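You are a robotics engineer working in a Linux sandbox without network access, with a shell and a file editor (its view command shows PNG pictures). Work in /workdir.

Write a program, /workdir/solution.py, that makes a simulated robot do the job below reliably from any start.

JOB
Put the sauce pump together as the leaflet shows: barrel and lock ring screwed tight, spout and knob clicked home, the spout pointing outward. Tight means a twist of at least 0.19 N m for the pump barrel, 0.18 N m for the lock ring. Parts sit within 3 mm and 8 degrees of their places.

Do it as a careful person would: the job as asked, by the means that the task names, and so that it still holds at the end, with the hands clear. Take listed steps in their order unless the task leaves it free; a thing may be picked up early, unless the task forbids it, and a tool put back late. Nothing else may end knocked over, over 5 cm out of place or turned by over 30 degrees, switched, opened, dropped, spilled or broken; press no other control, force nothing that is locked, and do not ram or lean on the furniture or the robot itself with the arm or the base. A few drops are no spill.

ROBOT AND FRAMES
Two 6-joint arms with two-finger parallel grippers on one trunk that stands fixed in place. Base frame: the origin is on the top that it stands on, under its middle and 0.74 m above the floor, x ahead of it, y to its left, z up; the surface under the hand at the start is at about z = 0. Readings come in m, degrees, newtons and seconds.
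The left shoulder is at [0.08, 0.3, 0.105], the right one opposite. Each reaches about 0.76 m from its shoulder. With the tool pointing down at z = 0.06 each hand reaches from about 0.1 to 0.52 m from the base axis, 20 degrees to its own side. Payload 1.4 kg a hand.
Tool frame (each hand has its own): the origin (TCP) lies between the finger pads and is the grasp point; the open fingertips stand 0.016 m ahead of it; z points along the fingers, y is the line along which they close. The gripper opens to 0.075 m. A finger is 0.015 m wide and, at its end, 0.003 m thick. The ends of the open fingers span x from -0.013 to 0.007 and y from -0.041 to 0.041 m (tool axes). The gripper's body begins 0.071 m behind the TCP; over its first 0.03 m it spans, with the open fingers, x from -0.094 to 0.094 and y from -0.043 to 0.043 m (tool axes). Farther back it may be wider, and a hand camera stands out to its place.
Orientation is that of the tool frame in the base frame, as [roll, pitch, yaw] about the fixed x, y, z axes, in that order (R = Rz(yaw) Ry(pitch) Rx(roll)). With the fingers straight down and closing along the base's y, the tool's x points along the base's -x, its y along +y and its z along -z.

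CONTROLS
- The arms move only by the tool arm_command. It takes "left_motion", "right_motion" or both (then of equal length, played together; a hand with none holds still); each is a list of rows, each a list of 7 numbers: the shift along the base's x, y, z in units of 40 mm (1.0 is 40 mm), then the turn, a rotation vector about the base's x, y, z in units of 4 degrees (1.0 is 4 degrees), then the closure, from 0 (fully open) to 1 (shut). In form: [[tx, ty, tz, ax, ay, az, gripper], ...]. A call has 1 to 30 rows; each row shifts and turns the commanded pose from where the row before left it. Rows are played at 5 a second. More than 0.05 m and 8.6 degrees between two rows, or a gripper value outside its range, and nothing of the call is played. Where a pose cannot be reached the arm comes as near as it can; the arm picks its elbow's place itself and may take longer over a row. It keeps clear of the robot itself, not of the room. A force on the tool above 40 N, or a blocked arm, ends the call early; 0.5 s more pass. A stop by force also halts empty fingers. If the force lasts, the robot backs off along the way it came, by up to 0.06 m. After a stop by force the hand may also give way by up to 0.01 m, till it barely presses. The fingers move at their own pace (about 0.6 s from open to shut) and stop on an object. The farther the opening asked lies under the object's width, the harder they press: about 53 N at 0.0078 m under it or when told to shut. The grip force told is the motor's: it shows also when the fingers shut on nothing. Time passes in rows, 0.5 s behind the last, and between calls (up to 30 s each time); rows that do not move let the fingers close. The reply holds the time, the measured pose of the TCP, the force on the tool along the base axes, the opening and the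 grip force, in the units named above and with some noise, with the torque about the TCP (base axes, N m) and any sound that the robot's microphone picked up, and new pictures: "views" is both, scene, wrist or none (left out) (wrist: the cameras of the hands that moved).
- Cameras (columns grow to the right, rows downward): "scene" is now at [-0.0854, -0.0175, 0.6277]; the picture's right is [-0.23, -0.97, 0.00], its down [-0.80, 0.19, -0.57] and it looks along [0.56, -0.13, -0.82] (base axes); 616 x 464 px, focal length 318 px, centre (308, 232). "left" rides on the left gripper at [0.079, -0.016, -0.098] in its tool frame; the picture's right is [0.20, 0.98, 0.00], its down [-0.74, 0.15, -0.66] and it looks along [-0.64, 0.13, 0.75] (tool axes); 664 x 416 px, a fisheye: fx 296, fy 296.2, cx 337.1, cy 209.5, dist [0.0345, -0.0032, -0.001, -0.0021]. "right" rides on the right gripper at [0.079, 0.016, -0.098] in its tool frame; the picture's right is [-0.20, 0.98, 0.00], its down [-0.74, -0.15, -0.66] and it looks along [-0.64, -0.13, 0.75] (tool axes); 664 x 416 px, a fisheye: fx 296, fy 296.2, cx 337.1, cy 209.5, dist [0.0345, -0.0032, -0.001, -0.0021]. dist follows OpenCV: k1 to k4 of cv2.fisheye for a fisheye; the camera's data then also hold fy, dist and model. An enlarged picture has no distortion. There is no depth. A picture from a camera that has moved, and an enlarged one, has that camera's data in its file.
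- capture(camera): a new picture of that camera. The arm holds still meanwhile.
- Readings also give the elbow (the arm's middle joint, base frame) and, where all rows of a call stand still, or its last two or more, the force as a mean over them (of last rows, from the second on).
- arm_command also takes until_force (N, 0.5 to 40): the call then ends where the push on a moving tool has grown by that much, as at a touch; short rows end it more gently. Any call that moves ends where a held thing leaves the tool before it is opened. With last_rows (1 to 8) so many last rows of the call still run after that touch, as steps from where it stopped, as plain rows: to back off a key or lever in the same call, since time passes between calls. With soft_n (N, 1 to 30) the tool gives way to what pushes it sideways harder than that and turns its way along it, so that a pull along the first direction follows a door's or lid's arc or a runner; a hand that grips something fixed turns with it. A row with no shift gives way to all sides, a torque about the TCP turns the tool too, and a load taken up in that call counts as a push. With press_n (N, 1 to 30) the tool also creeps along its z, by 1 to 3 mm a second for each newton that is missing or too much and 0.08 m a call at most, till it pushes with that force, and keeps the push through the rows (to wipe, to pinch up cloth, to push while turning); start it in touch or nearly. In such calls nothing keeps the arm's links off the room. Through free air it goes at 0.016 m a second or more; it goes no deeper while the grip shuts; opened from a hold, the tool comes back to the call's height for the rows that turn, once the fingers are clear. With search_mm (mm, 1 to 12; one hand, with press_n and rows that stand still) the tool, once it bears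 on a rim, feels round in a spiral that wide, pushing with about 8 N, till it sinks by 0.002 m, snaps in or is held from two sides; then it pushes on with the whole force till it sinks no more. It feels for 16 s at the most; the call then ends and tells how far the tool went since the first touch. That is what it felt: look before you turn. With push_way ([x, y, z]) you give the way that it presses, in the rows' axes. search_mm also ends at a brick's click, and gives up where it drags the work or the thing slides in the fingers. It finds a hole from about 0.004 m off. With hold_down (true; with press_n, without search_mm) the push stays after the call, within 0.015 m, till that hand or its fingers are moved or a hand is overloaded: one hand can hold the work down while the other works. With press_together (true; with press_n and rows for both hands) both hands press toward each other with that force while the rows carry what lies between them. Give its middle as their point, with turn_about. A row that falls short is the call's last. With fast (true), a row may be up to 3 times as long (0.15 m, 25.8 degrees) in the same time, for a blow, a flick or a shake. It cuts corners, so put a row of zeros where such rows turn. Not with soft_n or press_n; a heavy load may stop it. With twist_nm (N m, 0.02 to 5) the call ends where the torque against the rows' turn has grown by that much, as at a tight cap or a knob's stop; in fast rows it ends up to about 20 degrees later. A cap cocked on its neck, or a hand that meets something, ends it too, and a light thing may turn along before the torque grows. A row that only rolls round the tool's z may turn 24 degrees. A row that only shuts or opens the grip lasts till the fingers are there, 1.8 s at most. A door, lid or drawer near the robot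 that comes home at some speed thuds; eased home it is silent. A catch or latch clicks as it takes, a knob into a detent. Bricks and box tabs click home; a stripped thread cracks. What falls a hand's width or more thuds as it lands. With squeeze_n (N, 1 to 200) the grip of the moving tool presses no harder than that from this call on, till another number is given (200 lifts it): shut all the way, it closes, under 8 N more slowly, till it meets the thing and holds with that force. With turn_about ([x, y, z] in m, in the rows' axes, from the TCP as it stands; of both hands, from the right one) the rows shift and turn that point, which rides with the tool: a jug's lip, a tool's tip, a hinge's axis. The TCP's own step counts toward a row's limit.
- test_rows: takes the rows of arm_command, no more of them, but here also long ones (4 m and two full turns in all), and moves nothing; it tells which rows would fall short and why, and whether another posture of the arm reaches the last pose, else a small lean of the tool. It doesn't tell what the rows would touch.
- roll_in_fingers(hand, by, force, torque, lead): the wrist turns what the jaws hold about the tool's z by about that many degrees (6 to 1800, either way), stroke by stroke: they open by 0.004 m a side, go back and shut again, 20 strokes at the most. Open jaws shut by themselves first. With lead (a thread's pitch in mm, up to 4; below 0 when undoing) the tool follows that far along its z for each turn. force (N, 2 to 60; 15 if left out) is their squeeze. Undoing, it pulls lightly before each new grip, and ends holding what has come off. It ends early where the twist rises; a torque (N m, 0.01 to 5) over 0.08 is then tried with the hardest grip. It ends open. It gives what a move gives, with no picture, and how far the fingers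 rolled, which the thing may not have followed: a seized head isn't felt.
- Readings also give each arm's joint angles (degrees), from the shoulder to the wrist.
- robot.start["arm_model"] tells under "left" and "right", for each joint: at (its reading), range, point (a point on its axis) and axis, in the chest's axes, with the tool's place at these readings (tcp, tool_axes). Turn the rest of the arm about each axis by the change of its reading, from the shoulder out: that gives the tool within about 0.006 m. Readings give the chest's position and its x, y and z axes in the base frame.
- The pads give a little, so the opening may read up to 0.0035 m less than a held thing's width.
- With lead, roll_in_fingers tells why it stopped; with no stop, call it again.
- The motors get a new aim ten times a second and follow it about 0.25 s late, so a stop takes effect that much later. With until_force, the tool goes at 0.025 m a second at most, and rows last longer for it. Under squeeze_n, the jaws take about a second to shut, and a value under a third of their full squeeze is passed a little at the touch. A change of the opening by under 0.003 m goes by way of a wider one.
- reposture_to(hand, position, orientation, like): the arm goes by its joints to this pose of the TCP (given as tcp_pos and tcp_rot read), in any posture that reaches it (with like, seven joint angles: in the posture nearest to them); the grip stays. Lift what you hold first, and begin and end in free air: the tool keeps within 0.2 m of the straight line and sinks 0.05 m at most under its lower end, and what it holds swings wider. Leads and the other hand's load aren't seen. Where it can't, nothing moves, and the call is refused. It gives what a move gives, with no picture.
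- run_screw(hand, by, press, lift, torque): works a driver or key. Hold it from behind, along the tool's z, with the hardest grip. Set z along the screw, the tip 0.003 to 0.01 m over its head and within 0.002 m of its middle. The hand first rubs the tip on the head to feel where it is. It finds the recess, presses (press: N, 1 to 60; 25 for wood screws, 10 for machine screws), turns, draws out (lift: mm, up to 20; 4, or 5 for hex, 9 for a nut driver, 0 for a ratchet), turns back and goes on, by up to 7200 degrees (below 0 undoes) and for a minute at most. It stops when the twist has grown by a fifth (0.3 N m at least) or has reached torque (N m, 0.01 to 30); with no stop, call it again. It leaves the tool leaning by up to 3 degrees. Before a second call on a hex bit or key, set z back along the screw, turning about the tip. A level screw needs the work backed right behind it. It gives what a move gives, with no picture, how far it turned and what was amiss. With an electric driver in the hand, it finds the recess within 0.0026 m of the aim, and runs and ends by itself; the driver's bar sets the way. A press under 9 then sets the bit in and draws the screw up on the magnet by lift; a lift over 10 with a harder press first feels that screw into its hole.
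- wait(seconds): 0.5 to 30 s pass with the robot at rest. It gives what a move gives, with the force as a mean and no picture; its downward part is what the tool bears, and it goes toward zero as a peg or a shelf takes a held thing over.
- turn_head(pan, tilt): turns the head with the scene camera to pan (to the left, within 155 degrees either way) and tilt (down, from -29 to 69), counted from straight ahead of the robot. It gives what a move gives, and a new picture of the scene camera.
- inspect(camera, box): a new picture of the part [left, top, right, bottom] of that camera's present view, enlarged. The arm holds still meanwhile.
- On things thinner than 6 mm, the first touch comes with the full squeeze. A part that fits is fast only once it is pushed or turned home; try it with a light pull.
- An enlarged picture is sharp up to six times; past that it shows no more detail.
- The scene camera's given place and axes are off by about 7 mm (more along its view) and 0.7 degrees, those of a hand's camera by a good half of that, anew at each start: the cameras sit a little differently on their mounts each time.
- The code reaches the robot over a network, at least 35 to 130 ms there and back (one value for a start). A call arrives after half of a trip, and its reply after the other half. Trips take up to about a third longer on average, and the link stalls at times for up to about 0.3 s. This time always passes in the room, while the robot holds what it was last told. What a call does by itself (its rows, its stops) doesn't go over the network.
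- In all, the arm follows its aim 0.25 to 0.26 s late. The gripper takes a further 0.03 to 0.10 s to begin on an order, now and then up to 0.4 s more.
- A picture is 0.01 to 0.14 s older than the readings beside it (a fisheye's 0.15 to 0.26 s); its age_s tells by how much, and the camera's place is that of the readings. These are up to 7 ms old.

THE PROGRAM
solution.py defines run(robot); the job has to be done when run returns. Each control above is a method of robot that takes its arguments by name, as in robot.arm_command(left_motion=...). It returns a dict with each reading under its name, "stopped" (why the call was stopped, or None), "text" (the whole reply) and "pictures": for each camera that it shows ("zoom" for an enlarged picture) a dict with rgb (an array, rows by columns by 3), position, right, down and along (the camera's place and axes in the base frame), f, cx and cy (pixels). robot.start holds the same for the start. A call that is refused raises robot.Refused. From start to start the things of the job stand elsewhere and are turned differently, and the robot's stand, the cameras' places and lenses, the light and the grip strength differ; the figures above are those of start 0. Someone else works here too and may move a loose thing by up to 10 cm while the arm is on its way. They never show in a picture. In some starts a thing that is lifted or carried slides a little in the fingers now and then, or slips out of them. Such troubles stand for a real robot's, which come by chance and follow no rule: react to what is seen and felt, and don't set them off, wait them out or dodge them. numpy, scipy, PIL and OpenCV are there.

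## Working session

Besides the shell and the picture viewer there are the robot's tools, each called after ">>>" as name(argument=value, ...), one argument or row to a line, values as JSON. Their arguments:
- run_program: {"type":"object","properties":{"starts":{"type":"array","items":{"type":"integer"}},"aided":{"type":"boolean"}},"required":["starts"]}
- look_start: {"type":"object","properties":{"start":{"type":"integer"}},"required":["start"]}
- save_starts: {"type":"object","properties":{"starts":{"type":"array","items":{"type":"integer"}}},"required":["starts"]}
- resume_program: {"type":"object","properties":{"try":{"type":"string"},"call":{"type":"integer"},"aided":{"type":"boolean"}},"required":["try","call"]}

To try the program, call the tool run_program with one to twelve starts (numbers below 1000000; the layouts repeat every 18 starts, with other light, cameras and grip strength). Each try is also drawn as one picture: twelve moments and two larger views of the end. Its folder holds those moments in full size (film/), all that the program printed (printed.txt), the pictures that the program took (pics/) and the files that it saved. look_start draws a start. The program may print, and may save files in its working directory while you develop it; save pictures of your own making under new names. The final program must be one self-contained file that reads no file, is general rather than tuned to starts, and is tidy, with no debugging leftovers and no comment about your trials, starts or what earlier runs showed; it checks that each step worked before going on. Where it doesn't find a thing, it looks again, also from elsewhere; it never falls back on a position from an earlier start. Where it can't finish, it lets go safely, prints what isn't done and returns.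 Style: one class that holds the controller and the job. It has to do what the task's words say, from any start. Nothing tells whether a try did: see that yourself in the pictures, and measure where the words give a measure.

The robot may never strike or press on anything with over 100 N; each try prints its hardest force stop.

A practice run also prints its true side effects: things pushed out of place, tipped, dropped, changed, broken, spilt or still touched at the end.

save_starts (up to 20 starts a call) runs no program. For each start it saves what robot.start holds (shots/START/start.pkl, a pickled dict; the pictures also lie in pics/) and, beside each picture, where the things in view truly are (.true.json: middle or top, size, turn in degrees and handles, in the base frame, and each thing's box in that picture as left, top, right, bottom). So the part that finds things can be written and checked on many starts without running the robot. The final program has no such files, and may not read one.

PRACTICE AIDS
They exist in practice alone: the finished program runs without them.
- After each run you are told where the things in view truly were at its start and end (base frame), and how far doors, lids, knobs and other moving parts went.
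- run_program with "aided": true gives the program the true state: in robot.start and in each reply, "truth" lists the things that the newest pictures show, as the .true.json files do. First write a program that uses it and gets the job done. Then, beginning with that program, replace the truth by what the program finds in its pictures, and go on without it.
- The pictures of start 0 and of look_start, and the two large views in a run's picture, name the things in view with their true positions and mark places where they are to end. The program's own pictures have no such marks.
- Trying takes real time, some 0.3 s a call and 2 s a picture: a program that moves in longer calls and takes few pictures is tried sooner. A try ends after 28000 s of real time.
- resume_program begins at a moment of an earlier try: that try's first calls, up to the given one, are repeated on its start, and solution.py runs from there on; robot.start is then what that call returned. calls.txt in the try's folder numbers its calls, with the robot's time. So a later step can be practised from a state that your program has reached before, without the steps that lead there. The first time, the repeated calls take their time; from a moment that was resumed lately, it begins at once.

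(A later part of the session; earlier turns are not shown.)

```bash
cd /workdir && cat src/10_geometry* src/20_calibration* src/35_parts*
```

```text
"""Puts the sauce pump together.

The program first calibrates the scene camera and both arms on the tape frame of the bench. It
finds the parts by fitting their known shapes to the edges in enlarged pictures, and it measures
every part again in the hand before it fits it. Lengths are in m, angles in radians unless named.
"""
from collections import namedtuple
from itertools import product

import cv2
import numpy as np
from scipy.ndimage import binary_closing, label, maximum, median_filter
from scipy.optimize import least_squares
from scipy.spatial import cKDTree
from scipy.spatial.transform import Rotation
from scipy.stats import siegelslopes

MM = 0.001
DEG = np.pi / 180
UP = np.array([0.0, 0.0, 1.0])


# ---------------------------------------------------------------- poses

def rot_x(a):
    return np.array([[1, 0, 0], [0, np.cos(a), -np.sin(a)], [0, np.sin(a), np.cos(a)]])


def rot_y(a):
    return np.array([[np.cos(a), 0, np.sin(a)], [0, 1, 0], [-np.sin(a), 0, np.cos(a)]])


def rot_z(a):
    return np.array([[np.cos(a), -np.sin(a), 0], [np.sin(a), np.cos(a), 0], [0, 0, 1]])


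def rotation(vector):
    return Rotation.from_rotvec(vector).as_matrix()


def rotation_vector(R):
    return Rotation.from_matrix(R).as_rotvec()


def pose(R=np.eye(3), p=(0, 0, 0)):
    T = np.eye(4)
    T[:3, :3], T[:3, 3] = R, p
    return T


def inverse(T):
    return pose(T[:3, :3].T, -T[:3, :3].T @ T[:3, 3])


def apply(T, points):
    return np.asarray(points) @ T[:3, :3].T + T[:3, 3]


def nudge(x):
    """The pose of a shift x[:3] and a rotation vector x[3:]."""
    return pose(rotation(x[3:6]), x[:3])


def shifted(T, shift):
    return pose(T[:3, :3], T[:3, 3] + shift)


def standing(x, y, z=0.0, yaw=0.0):
    return pose(rot_z(yaw), (x, y, z))


def heading(T):
    return np.arctan2(T[1, 0], T[0, 0])


def lean(T):
    return np.arccos(np.clip(T[2, 2], -1, 1))


def wrapped(angle):
    return (angle + np.pi) % (2 * np.pi) - np.pi


def norm(v):
    return np.linalg.norm(v, axis=-1)


def unit(v):
    return v / (norm(v)[..., None] + 1e-12)


def tool_axes(yaw, tilt=0.0):
    """Fingers down, the camera looking toward yaw, the fingers leaning that way by tilt."""
    return rot_z(yaw) @ rot_y(-tilt) @ np.diag([-1.0, 1.0, -1.0])


# ---------------------------------------------------------------- arms

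SIDE, OTHER = {"left": 1, "right": -1}, {"left": "right", "right": "left"}
UPPER_ARM, FOREARM, WRIST_LINK = 0.264, np.array([-0.06, 0.0, 0.245]), 0.074
WRIST = np.array([-0.044, 0.0, -0.1663])
JOINT_LOW = np.array([-140, -85, 22, -88, -88, -118]) * DEG
JOINT_HIGH = np.array([140, 115, 165, 88, 88, 118]) * DEG
FULL_OPENING = 0.075


def shoulder(hand):
    return np.array([0.06, 0.3 * SIDE[hand], 0.105])


def link_frames(hand, q):
    """The frames of the six joints and of the tool."""
    steps = ((rot_z(q[0]), shoulder(hand)), (rot_y(q[1]), (0.02, 0, 0)), (rot_y(q[2]), (0, 0, UPPER_ARM)),
             (rot_y(q[3]), FOREARM), (rot_x(q[4]), (0, 0, WRIST_LINK)), (rot_z(q[5]), (0, 0, 0)),
             (np.eye(3), -WRIST))
    frames = [np.eye(4)]
    for R, p in steps:
        frames.append(frames[-1] @ pose(R, p))
    return frames[1:]


def joint_angles(hand, T):
    """The elbow-up joint angles for a tool pose; a pose out of range gives a stretched arm."""
    wrist = apply(T, WRIST) - shoulder(hand)
    swing = np.arctan2(wrist[1], wrist[0])
    R = rot_z(-swing) @ T[:3, :3]
    bend = -np.arcsin(np.clip(R[1, 2], -1, 1))
    pitch = np.arctan2(R[0, 2], R[2, 2]) % (2 * np.pi)
    roll = heading(rot_x(-bend) @ rot_y(-pitch) @ R)
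    out = np.hypot(wrist[0], wrist[1]) - 0.02 - WRIST_LINK * np.sin(pitch)
    up = wrist[2] - WRIST_LINK * np.cos(pitch)
    fore = norm(FOREARM)
    fold = np.arccos(np.clip((out ** 2 + up ** 2 - UPPER_ARM ** 2 - fore ** 2) / (2 * UPPER_ARM * fore), -1, 1))
    lift = np.arctan2(out, up) - np.arctan2(fore * np.sin(fold), UPPER_ARM + fore * np.cos(fold))
    elbow = fold + np.arctan2(-FOREARM[0], FOREARM[2])
    return np.array([swing, lift, elbow, pitch - lift - elbow, bend, roll])


def gravity_load(hand, q):
    """Roughly the torque of the arm's own weight on each joint."""
    frames = link_frames(hand, q)
    at = [F[:3, 3] for F in frames]
    masses = ((1, (at[1] + at[2]) / 2, 1.2), (2, (at[2] + at[3]) / 2, 1.0), (3, at[4], 0.45),
              (5, apply(frames[5], (0.01, 0, 0.07)), 1.0))
    load = np.zeros(6)
    for joint, axis in enumerate((2, 1, 1, 1, 0, 2)):
        arm = sum(mass * (centre - at[joint]) for link, centre, mass in masses if link >= joint)
        load[joint] = 9.8 * (arm[0] * frames[joint][1, axis] - arm[1] * frames[joint][0, axis])
    return load


def nominal_mount(hand):
    """The hand camera's pose in the tool frame, as drawn."""
    s = SIDE[hand]
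    axes = np.array([[0.203 * s, 0.979, 0.0], [-0.737, 0.153 * s, -0.658], [-0.644, 0.133 * s, 0.753]]).T
    return pose(Rotation.from_matrix(axes).as_matrix(), (0.0787, -0.0163 * s, -0.0976))


# ---------------------------------------------------------------- pictures

def project(picture, points, camera=None):
    """Pixel places of points; the pixel in row 0, column 0 spans from 0 to 1."""
    camera = picture["pose"] if camera is None else camera
    c = (np.asarray(points) - camera[:3, 3]) @ camera[:3, :3]
    if "dist" in picture:
        off = np.hypot(c[..., 0], c[..., 1]) + 1e-12
        angle = np.arctan2(off, c[..., 2])
        scale = angle * np.polyval([*picture["dist"][::-1], 1], angle ** 2) / off
    else:
        scale = 1 / np.maximum(c[..., 2], 1e-6)
    focal = (picture["f"], picture.get("fy", picture["f"]))
    return c[..., :2] * scale[..., None] * focal + (picture["cx"], picture["cy"])


def sight_lines(picture, pixels):
    """Unit rays through pixels, in the camera's frame."""
    xy = (np.asarray(pixels, float) - (picture["cx"], picture["cy"])) / (picture["f"], picture.get("fy", picture["f"]))
    if "dist" not in picture:
        return unit(np.concatenate([xy, np.ones_like(xy[..., :1])], -1))
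    off = angle = norm(xy)[..., None] + 1e-12
    for _ in range(8):
        angle = off / np.polyval([*picture["dist"][::-1], 1], angle ** 2)
    return np.concatenate([xy / off * np.sin(angle), np.cos(angle)], -1)


def on_plane(picture, pixels, z=0.0):
    camera = picture["pose"]
    rays = sight_lines(picture, pixels) @ camera[:3, :3].T
    return camera[:3, 3] + rays * ((z - camera[2, 3]) / rays[..., 2:])


def sample(image, pixels):
    """A float image's values at pixel places of any shape; NaN outside it."""
    flat = np.clip(pixels.reshape(-1, 2) - 0.5, -10, 5000).astype(np.float32)
    block = np.vstack([flat, np.zeros((1000 - len(flat) % 1000, 2), np.float32)]).reshape(-1, 1000, 2)
    values = cv2.remap(image, block, None, cv2.INTER_LINEAR, borderValue=(np.nan,) * 4)
    return values.reshape(-1, *image.shape[2:])[:len(flat)].reshape(pixels.shape[:-1] + image.shape[2:])


def blurred(image, sigma):
    return cv2.GaussianBlur(image, (0, 0), sigma)


def yellowness(rgb):
    return (np.minimum(rgb[..., 0], 1.25 * rgb[..., 1]) - rgb[..., 2]) / (rgb.mean(-1) + 15)


def off_line(camera, points, tangents, rays):
    """The angle by which each ray of the camera misses its line."""
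    across = unit(np.cross(points - camera[:3, 3], tangents))
    return (across * (rays @ camera[:3, :3].T)).sum(-1)


def robust_fit(residuals, start, scale=0.4):
    return least_squares(residuals, start, loss="soft_l1", f_scale=scale, x_scale=1e-3, max_nfev=25, ftol=1e-5)


# ---------------------------------------------------------------- landmarks and calibration

TAPE_SIZE, TAPE_WIDTH = np.array([0.268, 0.568]), 0.012
PLATE_HOLES = np.array([[x, s * y, 0.0] for s in (1, -1) for y in (0.21, 0.25) for x in (0.04, 0.08)])


def tape_line(frame):
    """Points and tangents on the middle of the tape frame (x, y, yaw, depth, width)."""
    points, tangents = [], []
    for along, count in ((0, 20), (1, 40)):
        for side in (-1, 1):
            p = np.zeros((count, 3))
            p[:, along] = np.linspace(-1, 1, count) * (frame[3 + along] / 2 - 0.015)
            p[:, 1 - along] = side * frame[4 - along] / 2
            points.append(p)
            tangents.append(np.tile(np.eye(3)[along], (count, 1)))
    place = standing(frame[0], frame[1], 0, frame[2])
    return apply(place, np.vstack(points)), np.vstack(tangents) @ place[:3, :3].T


def yellow_map(picture, sigma):
    return blurred(np.clip(yellowness(picture["rgb"]) - 0.15, 0, 0.5), sigma)


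def guess_tape(picture):
    """The tape frame, to a centimetre, from a whole scene picture."""
    yellow = yellow_map(picture, 1.5)
    shifts = np.array(list(product(np.arange(0.2, 0.5, 0.008), np.arange(-0.3, 0.3, 0.008), [0.0])))
    best = []
    for yaw in np.arange(-12, 13, 2) * DEG:
        points = tape_line([0, 0, yaw, *TAPE_SIZE])[0][::2]
        score = np.nansum(sample(yellow, project(picture, shifts[:, None] + points)), 1)
        best.append((score.max(), *shifts[score.argmax(), :2], yaw))
    return np.array([*max(best)[1:], *TAPE_SIZE])


def see_tape(picture, camera, frame, reach):
    """Indices into tape_line where the tape is plainly seen, and the rays to its middle there."""
    points, tangents = tape_line(frame)
    across, step = np.cross(tangents, UP), 0.4 * MM
    offsets = np.arange(-TAPE_WIDTH / 2 - reach, TAPE_WIDTH / 2 + reach, step)
    strips = sample(picture["rgb"], project(picture, points[:, None] + offsets[:, None] * across[:, None], camera))
    found, middles = [], []
    for i in np.nonzero(np.isfinite(strips).all((1, 2)))[0]:
        yellow, grey = yellowness(strips[i]), strips[i].mean(-1)
        low, high = np.percentile(yellow, (15, 85))
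        level = (low + high) / 2
        flanks = np.nonzero(np.diff(yellow > level))[0]
        if high - low < 0.4 or grey.min() < 0.55 * np.median(grey) or len(flanks) != 2 or yellow[0] > level:
            continue
        edges = offsets[flanks] + step * (level - yellow[flanks]) / (yellow[flanks + 1] - yellow[flanks])
        if abs(edges[1] - edges[0] - TAPE_WIDTH) < 3 * MM:
            found.append(i)
            middles.append(points[i] + edges.mean() * across[i])
    return np.array(found, int), unit(apply(inverse(camera), np.reshape(middles, (-1, 3))))


def see_plate_holes(tiles):
    """Rays to the holes in the arms' base plates, as (index into PLATE_HOLES, ray)."""
    found = []
    for tile in tiles:
        grey = tile["rgb"].mean(-1)
        bright = (grey > 1.45 * cv2.medianBlur(grey.astype(np.uint8), 31)).astype(np.uint8)
        _, _, stats, centres = cv2.connectedComponentsWithStats(bright)
        for (_, _, width, height, area), centre in zip(stats[1:], centres[1:] + 0.5):
            spot = on_plane(tile, centre)
            size = 0.0056 * tile["f"] / ((spot - tile["pose"][:3, 3]) @ tile["pose"][:3, 2])
            round_hole = 0.7 < min(width, height) / size and max(width, height) / size < 1.5 and area > 0.5 * size ** 2
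            if round_hole and norm(PLATE_HOLES - spot).min() < 0.04:
                found.append((spot, sight_lines(tile, centre)))
    matches = []
    for first in (0, 4) if found else ():
        misses = np.array([spot for spot, _ in found])[:, None] - PLATE_HOLES[first:first + 4]
        shift = max(misses.reshape(-1, 3), key=lambda s: (norm(misses - s) < 0.005).any(0).sum() - 60 * norm(s))
        fits = norm(misses - shift) < 0.005
        if fits.any(0).sum() >= 3:
            matches += [(first + hole, found[k][1]) for k, hole in zip(*np.nonzero(fits))]
    return matches


def calibrate_scene(whole, tiles):
    """The true pose of the scene camera and the tape frame, or None if the landmarks are missing."""
    holes = see_plate_holes(tiles)
    if len({hole for hole, _ in holes}) < 5:
        return None
    spots, hole_rays = PLATE_HOLES[[hole for hole, _ in holes]], np.array([ray for _, ray in holes])
    camera, frame = whole["pose"], guess_tape(whole)
    x, seen, rays = np.r_[np.zeros(6), frame], [], []

    def residuals(x, with_holes):
        trial = camera @ nudge(x)
        points, tangents = tape_line(x[6:])
        hole_misses = np.cross(unit(apply(inverse(trial), spots)), hole_rays).ravel()
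        return np.r_[1200 * off_line(trial, points[seen], tangents[seen], rays), 2400 * with_holes * hole_misses,
                     x[:3] / 0.02, x[3:6] / 0.04, (x[9:] - TAPE_SIZE) / 0.002]

    for reach, with_holes in ((0.016, 0), (0.012, 1), (0.008, 1)):
        views = [see_tape(tile, camera @ nudge(x), x[6:], reach) for tile in tiles]
        seen, rays = (np.concatenate(column) for column in zip(*views))
        if len(seen) < 30:
            return None
        x = robust_fit(lambda x: residuals(x, with_holes), x).x
    return camera @ nudge(x), x[6:]


# An arm's errors: its base (6), joint zeros (6), sag under load (6) and the camera's mount (6).
ERROR_SPREAD = np.repeat([0.012, 0.02, 0.04, 0.006, 0.004, 0.01], [3, 3, 6, 6, 3, 3])
Sighting = namedtuple("Sighting", "joints load points tangents rays")


def camera_pose(hand, errors, joints, load):
    """Where the hand camera truly is at these joint readings."""
    tool = link_frames(hand, joints + errors[6:12] + errors[12:18] * load)[-1]
    return nudge(errors[:6]) @ tool @ nominal_mount(hand) @ nudge(errors[18:])


def aim_at_tape(picture, camera, frame, doubt):
    """The camera pose, turned by about doubt at most, from which the tape is seen as in the picture."""
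    points, tangents = tape_line(frame)
    pivot = np.array([0.0, 0.0, 0.12])
    turns = np.array(list(product(np.linspace(-2, 2, 13) * doubt, repeat=3)))
    seen = np.einsum("kji,nj->kni", rotation(turns), apply(inverse(camera), points) - pivot) + pivot
    score = np.nansum(sample(yellow_map(picture, 3), project(picture, seen, np.eye(4))), 1)
    turn = turns[np.argmax(score - 0.5 * (norm(turns) / doubt) ** 2)]
    x = np.r_[pivot - rotation(turn) @ pivot, turn]
    for reach in (0.014, 0.014, 0.008):
        found, rays = see_tape(picture, camera @ nudge(x), frame, reach)
        if len(found) < 12:
            return None
        x = robust_fit(lambda x: np.r_[300 * off_line(camera @ nudge(x), points[found], tangents[found], rays),
                                       x[:3] / 0.02, x[3:] / 0.2], x).x
    return camera @ nudge(x)


def sight_tape(hand, picture, errors, frame, search=0.0):
    """What a hand picture shows of the tape, which is looked for up to the angle search from its expected place."""
    load = gravity_load(hand, picture["joints"])
    camera = camera_pose(hand, errors, picture["joints"], load)
    camera = aim_at_tape(picture, camera, frame, search) if search else camera
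    if camera is None:
        return None
    found, rays = see_tape(picture, camera, frame, 0.007)
    points, tangents = tape_line(frame)
    return Sighting(picture["joints"], load, points[found], tangents[found], rays)


def fit_arm(hand, sightings, errors):
    """The arm's errors that explain the sightings, and how many pixels are left unexplained."""
    def residuals(x):
        misses = [300 * off_line(camera_pose(hand, x, s.joints, s.load), s.points, s.tangents, s.rays) for s in sightings]
        return np.concatenate(misses + [0.6 * x / ERROR_SPREAD])

    fit = robust_fit(residuals, errors, 0.5)
    return fit.x, np.median(np.abs(fit.fun))


def calibrate_arm(hand, pictures, frame):
    """The arm's errors from hand pictures of the tape frame, or None if these do not agree."""
    errors, sightings = np.zeros(24), []
    for picture in pictures:
        sighting = sight_tape(hand, picture, errors, frame, (4 if len(sightings) < 4 else 1.5) * DEG)
        if sighting is not None:
            sightings.append(sighting)
            errors = fit_arm(hand, sightings, errors)[0] if len(sightings) in (4, 8) else errors
    if len(sightings) < 6:
        return None
    errors = fit_arm(hand, sightings, errors)[0]
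    sightings = [sight_tape(hand, picture, errors, frame) for picture in pictures]
    errors, left = fit_arm(hand, sightings, errors)
    return errors if left < 0.5 and sum(len(s.rays) > 15 for s in sightings) >= 6 else None


# The outline of a fingertip as the hand camera sees it, in mm from the middle of its inner face.
FINGER_OUTLINE = np.array([(-32.2, 0.9, -17.2), (-16.3, 0.3, 2.8), (-4.2, -0.1, 14), (6, -0.1, 14), (6, 2.8, 14),
                           (6, 7.6, -12.7), (6, 13.7, -27.2)]) * MM


def calibrate_mount(hand, errors, pictures):
    """The hand camera's pose in the frame of the fingers, from pictures taken with the jaws open."""
    steady = np.percentile([picture["rgb"] for picture in pictures], 85, axis=0).astype(np.float32)
    picture = dict(pictures[0], rgb=steady, pose=nominal_mount(hand) @ nudge(errors[18:]))
    along = np.linspace(0.15, 0.85, 8)[:, None, None]
    points = (FINGER_OUTLINE[:-1] + along * np.diff(FINGER_OUTLINE, axis=0)).reshape(-1, 3) + (0, FULL_OPENING / 2, 0)
    tangents = np.tile(unit(np.diff(FINGER_OUTLINE, axis=0)), (len(along), 1))
    points, tangents = (np.vstack([v, v * (1, -1, 1)]) for v in (points, tangents))
    field = blurred(edge_field(np.minimum(steady, np.median(steady) * 0.7), 1.2), 1)
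    shifts = np.array(list(product(np.arange(-4, 5), np.arange(-4, 5), np.arange(-16, 17)))) * MM
    scores = agreement(field, project(picture, points - shifts[:, None]), edge_normals(picture, points, tangents)[1])
    camera, shift = picture["pose"], shifts[scores.mean(1).argmax()]
    for reach in (1.2 * MM, 0.8 * MM):
        rays, weights = nearest_edges(dict(picture, pose=shifted(camera, shift)), points, tangents, reach)
        shift = robust_fit(lambda s: 300 * weights * off_line(shifted(camera, s), points, tangents, rays), shift).x
    return shifted(camera, shift)


# Each part stands on z = 0 with its main axis through the origin. The sizes are those of the edges
# that show in pictures.
COLLAR = Shape("yellow", [block(12, 0.4, 10, "tbs", 0.4)], [block(6.35, 0.3, 10, "tb", -0.8)])
SHAPES = {
    "foot": Shape("steel", [block(19.9, 2.6, 18.2, "tb", 0.85, 26, (35.9, 7.95)), block(15, 17, 29.9, "ts", 0.4),
                            block(13, 17, 43.7, "ts", 0.35, 58)],
                  [block(10.35, 18, 29.9, "t", -1.1), block(9.35, 18, 43.7, "t", -1.5, 58)]),
    "large ball": Shape("steel", pipe=pipe((0, 9.5, 9.5))),
    "small ball": Shape("steel", pipe=pipe((0, 6.5, 6.5))),
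    "barrel": Shape("steel", [block(19.8, 0.2, 64, "bs"), block(24.9, 64, 67.9, "t", 0.4), block(18.5, 67, 99.8, "ts", 0.5)],
                    [block(15.3, 0, 99.8, "t", -1.2)]),
    "spring": Shape("wire", [block(14, 0, 35.5, "tbs")], wire=coil(13.15, 0.7, (-0.9, 0, 4.22, 5.1), (0.9, 2.45, 33.7, 35.3))),
    "plunger": Shape("white", [block(14.9, 1.5, 13.1, "tb"), block(14.9, 5.3, 8.8, "tb"), block(6, 12, 98.7, "ts", 1.15)]),
    "gasket": Shape("red", [block(25.85, 0.2, 7.85, "tbs", 0.35)], [block(18.9, 0.6, 7.85, "tb", -0.75)]),
    "lid": Shape("black", [block(12, 0, 2.9, "tb", 0, 25, (58, 28)), block(25.1, 2, 13.2, "t")],
                 [block(18.95, 0, 13.2, "tb"), block(9.7, 0, 2.9, "tb", 0, 58)]),
    "ring": Shape("white", [block(24.6, 2.2, 16, "bs"), block(23.4, 0, 18.9, "t", 0.4), block(19.35, 15, 18.9, "t")],
                  [block(6.5, 14.8, 18.9, "tb"), block(18.8, 0, 13.8)]),
    "collar": COLLAR,
    "second collar": COLLAR,
    "knob": Shape("red", [block(16.8, 0.8, 5, "b"), block(16.85, 5, 11.6, "ts"), block(14.35, 11, 21.8, "t")]),
    "stand": Shape("green", [block(14, 5, 32.8, "ts"), block(6, 0, 5.8, "tb", 0, -52, (79, 24))],
                   [block(10.6, 5, 32.8, "t"), block(7, 4, 5.8, "t", 0, -112), block(4.9, 4, 5.8, "t", 0, -64)]),
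    "spout": Shape("steel", [block(9, 0, 105, "bs")], pipe=pipe((0, 105, 9), (2.5, 114, 9), (13.8, 119.5, 9), (32.6, 119.4, 8.5),
                                                                (45.4, 116.8, 7.2), (52.3, 111.1, 6.7), (54.8, 102, 6.2))),
}
POST = Shape("black", [block(54, 0, 25), block(36, 25, 110), block(26, 110, 560)])
ARM_BASE = Shape("black", [block(5, 0, 6, half=(32, 96)), block(50, 0, 140)])
FIXTURES = [(POST, np.eye(4))] + [(ARM_BASE, standing(*shoulder(hand)[:2])) for hand in SIDE]
```

```bash
cd /workdir && cat src/60_controller*
```

```text
# ---------------------------------------------------------------- the controller and the job

PARKED = {hand: np.array([105 * side, 8, 68, 80, 0, 0]) * DEG for hand, side in SIDE.items()}
SEARCH_ORDER = ("lid", "stand", "spout", "barrel", "foot", "plunger", "gasket", "knob", "ring", "collar", "second collar",
                "spring", "large ball", "small ball")
# Poses for calibrating a hand: reach, swing toward the middle, roll, tilt (degrees) and height.
HIGH_POSES = ((0.17, 0, 35, 25, 0.2), (0.2, 10, 0, 15, 0.17), (0.2, 25, 60, 0, 0.165), (0.3, 25, 70, 15, 0.18),
              (0.33, 20, 100, 25, 0.22), (0.4, 45, 60, 25, 0.19), (0.32, 50, 0, 15, 0.18), (0.27, 65, 0, 30, 0.24),
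              (0.36, 65, -95, 25, 0.2), (0.33, 70, -60, 10, 0.17), (0.2, 50, -50, 5, 0.17), (0.13, 45, -20, 10, 0.165))
LOW_POSES = ((0.15, 30, 0, 0, 0.06), (0.2, 0, 70, 10, 0.06), (0.36, 5, 90, 0, 0.06), (0.46, 25, 90, 20, 0.06),
             (0.3, 35, -30, 20, 0.06), (0.45, 55, 20, 15, 0.06), (0.33, 68, 0, 0, 0.06), (0.33, 68, -70, 0, 0.1),
             (0.2, 70, -80, 0, 0.06))
DOWN = [0.0, 0.0, -1.0]
TRIES = 5


def plain(name, score):
    """Whether this fit_score is proof of the part."""
    return score > {"spring": 0.32, "large ball": 0.4, "small ball": 0.4}.get(name, 0.45)


class Trouble(Exception):
    """A step did not go as planned."""


class PumpAssembler:
    def __init__(self, robot):
        self.robot, self.state, self.sounds = robot, robot.start, ""
        self.arms = {hand: Arm(hand, np.zeros(24), nominal_mount(hand)) for hand in SIDE}
        self.opening = {hand: FULL_OPENING for hand in SIDE}
        self.load = {hand: None for hand in SIDE}
        self.jitter = {}                # how far each hand's mean place lies from the one last read
        self.free_level = {}            # for a hand that has gone down to a part, the height at which it is free again
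        self.parts = {}                 # the poses of the parts that no hand holds
        self.fitted = {}                # the poses of the pump's parts in the foot's frame
        self.site = None                # the foot's pose where the pump is built
        self.scene_camera = self.frame = self.spots = None
        self.surroundings = FIXTURE_POINTS
        self.chance = np.random.default_rng(0)

    # ------------------------------------------------------------ readings and motion

    def call(self, name, **arguments):
        try:
            reply = getattr(self.robot, name)(**arguments)
        except self.robot.Refused as refusal:
            raise Trouble(f"{name} was refused: {refusal}") from refusal
        self.state = reply if "clock" in reply else self.state
        self.sounds += str(reply.get("heard") or "")
        return reply

    def reading(self, hand):
        return pose(Rotation.from_euler("xyz", self.state[hand + "_tcp_rot"], degrees=True).as_matrix(), self.state[hand + "_tcp_pos"])

    def joints(self, hand):
        return joint_angles(hand, self.reading(hand))

    def tool(self, hand):
        return tool_pose(self.arms[hand], self.joints(hand))

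    def width(self, hand):
        return self.state[hand + "_width"]

    def play(self, hand, path, rest=0, **options):
        """Takes the arm through a list of joint angles, one to a row, holds it for rest rows, and tells what stopped it."""
        poses = [shifted(self.reading(hand), self.jitter.pop(hand, 0) if path else 0)] + [link_frames(hand, q)[-1] for q in path]
        closure = float(np.clip(1 - self.opening[hand] / FULL_OPENING, 0, 1))
        rows = [[*(B - A)[:3, 3] / 0.04, *rotation_vector(B[:3, :3] @ A[:3, :3].T) / (4 * DEG), closure]
                for A, B in zip(poses, poses[1:])] + [[0.0] * 6 + [closure]] * rest
        for first in range(0, len(rows), 30):
            stopped = self.call("arm_command", **{hand + "_motion": np.array(rows[first:first + 30]).tolist()}, **options)["stopped"]
            if self.load[hand] and self.width(hand) < (GRIPS[self.load[hand].name].width - 7) * MM:
                name, self.load[hand] = self.load[hand].name, None
                raise Trouble(f"the {name} slipped out of the fingers")
            if stopped:
                return stopped
        return None

    def move(self, hand, T, step=0.008, **options):
        """Moves the fingers straight to T, by about step in a row."""
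        start = shifted(self.tool(hand), self.jitter.get(hand, 0))
        shift, turn = gap(start, T)
        count = int(max(shift / step, turn / (4 * DEG))) + 1
        return self.play(hand, [joints_for(self.arms[hand], between(start, T, (k + 1) / count)) for k in range(count)], **options)

    def settle(self, hand, T, within=0.3 * MM):
        """Moves straight to T and corrects what the joints' friction leaves. Each move ends a little off by chance,
        so each further miss is corrected by a smaller share."""
        rounds = 0
        for _ in range(6):
            stopped = self.move(hand, T, 0.005, until_force=15)
            miss = (T - self.tool(hand))[:3, 3]
            rounds = 1 if stopped or norm(miss) > 2 * MM else rounds + 1
            self.jitter[hand] = miss * (1 - 1 / rounds)
            if rounds == 3 or rounds == 2 and norm(miss) < within:
                return
        if norm(miss) > 3 * MM:
            raise Trouble(f"something is in the way of the {hand} hand")

    def obstacles(self, without=()):
        return np.vstack([self.surroundings] + [apply(T, SURFACES[name]) for name, T in self.parts.items() if name not in without])

    def travel(self, hand, goal):
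        """Takes the arm through free air to the goal's joint angles."""
        way = free_way(self.arms[hand], self.joints(hand), goal, self.opening[hand], self.obstacles(), self.load[hand])
        if way is None:
            raise Trouble(f"the {hand} arm finds no free way")
        self.free_level.pop(hand, None)
        stopped = self.play(hand, joint_steps(hand, way, 0.025), rest=1)
        if stopped:
            raise Trouble(f"the {hand} arm was stopped on its way: {stopped}")

    def hover(self, hand, T):
        """Takes one hand through free air to T, from where it may go down, with the other arm out of the way."""
        self.park(OTHER[hand])
        self.travel(hand, joints_for(self.arms[hand], T))
        self.free_level[hand] = T[2, 3]

    def withdraw(self, hand):
        """Rises straight up to where the hand is free."""
        T = self.tool(hand)
        if self.free_level.get(hand, 0) > T[2, 3] + 2 * MM:
            self.move(hand, shifted(T, UP * (self.free_level[hand] - T[2, 3])), rest=1)

    def park(self, hand):
        if np.abs(self.joints(hand) - PARKED[hand]).max() > 3 * DEG:
            self.travel(hand, PARKED[hand])

    def set_opening(self, hand, opening, **options):
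        self.opening[hand] = min(opening, FULL_OPENING)
        self.play(hand, [], rest=1, **options)

    # ------------------------------------------------------------ seeing

    def camera(self, name):
        return self.scene_camera if name == "scene" else self.tool(name) @ self.arms[name].mount

    def picture(self, camera, box=None):
        """A whole or an enlarged picture, with the camera's true pose."""
        if box is None:
            picture = self.call("capture", camera=camera)["pictures"][camera]
        else:
            picture = self.call("inspect", camera=camera, box=[int(round(side)) for side in box])["pictures"]["zoom"]
        picture = dict(picture, rgb=np.asarray(picture["rgb"], np.float32), pose=self.camera(camera))
        if camera != "scene":
            picture["joints"] = self.joints(camera)
        return picture

    def close_up(self, camera, points):
        """An enlarged picture of the place of these points."""
        lens = self.robot.start["pictures"][camera]
        size = np.array(np.shape(lens["rgb"])[1::-1])
        pixels = project(lens, points, self.camera(camera))
        half = np.clip(0.55 * np.ptp(pixels, axis=0) + 8, size / 12, size / 2)
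        middle = np.clip((pixels.max(0) + pixels.min(0)) / 2, half, size - half)
        return self.picture(camera, (*(middle - half), *(middle + half)))

    def tiles(self):
        """A whole scene picture, and enlarged ones that cover the bench."""
        whole = self.picture("scene")
        centre, size = np.array([whole["cx"], whole["cy"]]), np.array(whole["rgb"].shape[1::-1])
        half = size * whole["f"] / 2400
        middles = [np.clip(centre + whole["f"] * np.array([u, v]), half, size - half)
                   for v in (-0.31, 0.03, 0.37) for u in (-0.69, -0.23, 0.23, 0.69)]
        return whole, [self.picture("scene", (*(middle - half), *(middle + half))) for middle in middles]

    def solids(self, without=()):
        return [(SHAPES[name], T) for name, T in self.parts.items() if name not in without]

    def hiding(self, without):
        """Tells how far points lie from all that may hide the named parts."""
        hands = [(inverse(self.tool(hand)), self.width(hand)) for hand in SIDE]
        solids = self.solids(without) + [(SHAPES[load.name], self.held(hand))
                                         for hand, load in self.load.items() if load and load.name not in without]

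        def hidden(points):
            fingers = [finger_distance(apply(back, points), width) - MM for back, width in hands]
            return np.minimum.reduce(fingers + [distance_to(solids, points)])

        return hidden

    def fit(self, picture, name, T, spread, pivot=None):
        """The pose of a part near T and its fit_score."""
        return locate(picture, SHAPES[name], T, T if pivot is None else pivot, spread, self.hiding([name]))

    def fit_widely(self, picture, name, T, spread, pivot=None):
        """As fit, but takes a pose several times as far off if that is clearly better."""
        near, far = (self.fit(picture, name, T, times * np.array(spread), pivot) for times in (1, 3.5))
        return far if far[1] > near[1] + 0.05 else near

    def measure(self, hand, name, T):
        """The pose of a part that should stand at T, from a hand's picture; None if it is not there."""
        picture = self.close_up(hand, apply(T, SURFACES[name]))
        T, score = self.fit_widely(picture, name, T, standing_spread(SHAPES[name], 1.5 * MM, 1.5 * DEG))
        return T if plain(name, score + 0.08) else None

    def pump_points(self):
        return np.vstack([apply(self.parts[name], SURFACES[name]) for name in self.fitted])

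    def place_pump(self, T):
        self.parts.update({name: T @ seat for name, seat in self.fitted.items()})

    def fit_pump(self, picture, focus, spread):
        """Sees where the pump, as far as it is built, stands; focus is the point that matters most."""
        solids = [(SHAPES[name], seat) for name, seat in self.fitted.items() if name not in INNER_PARTS]
        T, score = locate(picture, solids, self.site, pose(p=focus), spread, self.hiding(self.fitted))
        if score < 0.35:
            raise Trouble("the pump is not where it was")
        self.place_pump(T)

    def see_pump(self):
        """Measures the pump with the scene camera, and gives the picture."""
        for hand in SIDE:
            self.park(hand)
        picture = self.close_up("scene", self.pump_points())
        self.fit_pump(picture, self.site[:3, 3], (3 * MM, 3 * MM, 0, 0, 0, 3 * DEG))
        self.site = self.parts["foot"]
        for name in (name for name in PLAY if name in self.fitted):
            T, score = self.fit(picture, name, self.site @ in_line(name, SEATS[name].home), PLAY[name])
            if plain(name, score):
                self.parts[name], self.fitted[name] = T, inverse(self.site) @ T
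        return picture

    # ------------------------------------------------------------ calibrating and finding

    def survey(self):
        """Swings the arms aside, calibrates the scene camera and finds the parts."""
        for hand in SIDE:
            if self.tool(hand)[2, 3] < 0.18 and abs(self.joints(hand)[0]) < 45 * DEG:
                self.move(hand, pose(tool_axes(0, 20 * DEG), self.tool(hand)[:3, 3] + (-0.03, 0, 0.09)), 0.025)
            self.park(hand)
        for pan, tilt in ((0, 60), (4, 63), (-4, 58)):
            view = self.call("turn_head", pan=pan, tilt=tilt)["pictures"]["scene"]
            axes = Rotation.from_matrix(np.array([view["right"], view["down"], view["along"]]).T)
            self.scene_camera = pose(axes.as_matrix(), view["position"])
            whole, tiles = self.tiles()
            calibration = calibrate_scene(whole, tiles)
            if calibration is not None:
                break
        else:
            raise Trouble("the tape frame and the arms' base plates are not seen")
        self.scene_camera, self.frame = calibration
        whole["pose"] = self.scene_camera
        walls = leaflet_walls(whole, self.frame)
        self.spots = bench_spots(self.frame, walls)
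        self.surroundings = np.vstack([FIXTURE_POINTS, walls, next_kit(self.frame)])
        self.take_stock(mosaic(whole, tiles))

    def behind_arms(self, points):
        """Which points the arms hide from the scene camera."""
        bones = [apply(self.tool(hand), HAND_CORNERS * 0.8) for hand in SIDE]
        for hand in SIDE:
            joints = [frame[:3, 3] for frame in link_frames(hand, self.joints(hand))]
            bones += [np.linspace(a, b, 12) for a, b in zip(joints, joints[1:])]
        return shaded(self.scene_camera[:3, 3], points, np.vstack(bones), 0.045)

    def unseen(self, points, without=()):
        """Which points on the bench the scene camera cannot see."""
        return self.behind_arms(points) | shaded(self.scene_camera[:3, 3], points, self.obstacles(without), 0.008)

    def find(self, picture, name, spots):
        """Looks for a loose part at these spots of a picture, and tells whether it is there."""
        if name == "spout":
            T = self.parts["stand"] @ pose(rot_y(2 * DEG), (-MM, 0, 4 * MM)) if "stand" in self.parts else None
            T, score = (T, 0) if T is None else self.fit(picture, name, T, (0.7 * MM, 0.7 * MM, 0.3 * MM, 0.01, 0.01, 0.1))
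        else:
            T, score = find_standing(picture, SHAPES[name], spots, self.solids([name]))
        if plain(name, score):
            self.parts[name] = T
        return plain(name, score)

    def take_stock(self, picture):
        """Finds the loose parts in a scene picture. One that is not found is forgotten unless its place is hidden."""
        spots = self.spots[~self.behind_arms(self.spots)]
        for name in (name for name in SEARCH_ORDER if name not in self.fitted):
            if not self.find(picture, name, spots) and name in self.parts and not self.unseen(self.parts[name][:3, 3], [name]):
                del self.parts[name]

    def look_down(self, spot):
        """A hand's picture of the bench round a spot, or None if no arm gets there."""
        hand, obstacles = "left" if spot[1] > 0 else "right", self.obstacles()
        arm, ahead = self.arms[hand], np.arctan2(*(spot - shoulder(hand))[1::-1])
        for tilt, swing in product((0, 15, 30, 45), self.chance.permutation((-80, -40, 0, 40, 80))):
            R = tool_axes(ahead + swing * DEG, tilt * DEG)
            T = pose(R, spot - 0.16 * R[:, 2])
            q = joints_for(arm, T)
            if joint_room(q) > 0 and travel_clearance(arm, q, FULL_OPENING, obstacles, None) > 0.02:
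                self.set_opening(hand, FULL_OPENING)
                self.hover(hand, T)
                self.play(hand, [], rest=2)
                return self.close_up(hand, spot + rim(block(80, 0, 0), 0, 0.02)[0])
        return None

    def search(self, name):
        """Looks for a part with the hand cameras, first where the scene camera cannot see."""
        spots, middle = self.spots[::23], np.array([*self.frame[:2], 0])
        promise = (0.05 + self.unseen(spots)) * np.exp(-(norm(spots - middle) / 0.3) ** 2) * (floor_distance(self.solids(), spots) > 0)
        views = norm(spots[::13, None] - spots) < 0.065
        for _ in range(25):
            best = np.argmax(views @ promise)
            picture = self.look_down(spots[::13][best])
            if picture and self.find(picture, name, self.spots[norm(self.spots - spots[::13][best]) < 0.08]):
                return
            promise[views[best]] *= 0.02 + 0.5 * shaded(picture["pose"][:3, 3], spots[views[best]], self.obstacles(), 0.008) if picture else 0
        raise Trouble(f"the {name} is nowhere to be seen")

    def pictures_from(self, hand, poses):
        """Hand pictures from these calibration poses, each raised as far as the parts under it need."""
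        pictures, side, obstacles = [], SIDE[hand], self.obstacles()
        for reach, swing, roll, tilt, height in poses:
            R = tool_axes(-side * swing * DEG, tilt * DEG) @ rot_z(side * roll * DEG)
            T = pose(R, shoulder(hand) * (1, 1, 0) + rot_z(-side * swing * DEG) @ (reach, 0, height))
            for q in (joint_angles(hand, shifted(T, UP * rise)) for rise in (0, 0.02, 0.04, 0.06)):
                if joint_room(q) > 0 and travel_clearance(self.arms[hand], q, FULL_OPENING, obstacles, None) > 0.025:
                    self.travel(hand, q)
                    pictures.append(self.picture(hand))
                    break
        return pictures

    def calibrate(self, hand):
        """Finds the arm's errors and its camera's mount from pictures of the tape frame."""
        self.set_opening(hand, FULL_OPENING)
        pictures = self.pictures_from(hand, HIGH_POSES)
        errors = calibrate_arm(hand, pictures, self.frame)
        if errors is None:
            raise Trouble(f"the {hand} hand's pictures of the tape frame do not agree")
        self.arms[hand] = Arm(hand, errors, calibrate_mount(hand, errors, pictures))
        pictures += self.pictures_from(hand, LOW_POSES)
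        for _ in range(2):
            errors = fit_arm(hand, [sight_tape(hand, picture, errors, self.frame) for picture in pictures], errors)[0]
        self.arms[hand] = Arm(hand, errors, calibrate_mount(hand, errors, pictures))
        self.park(hand)
```

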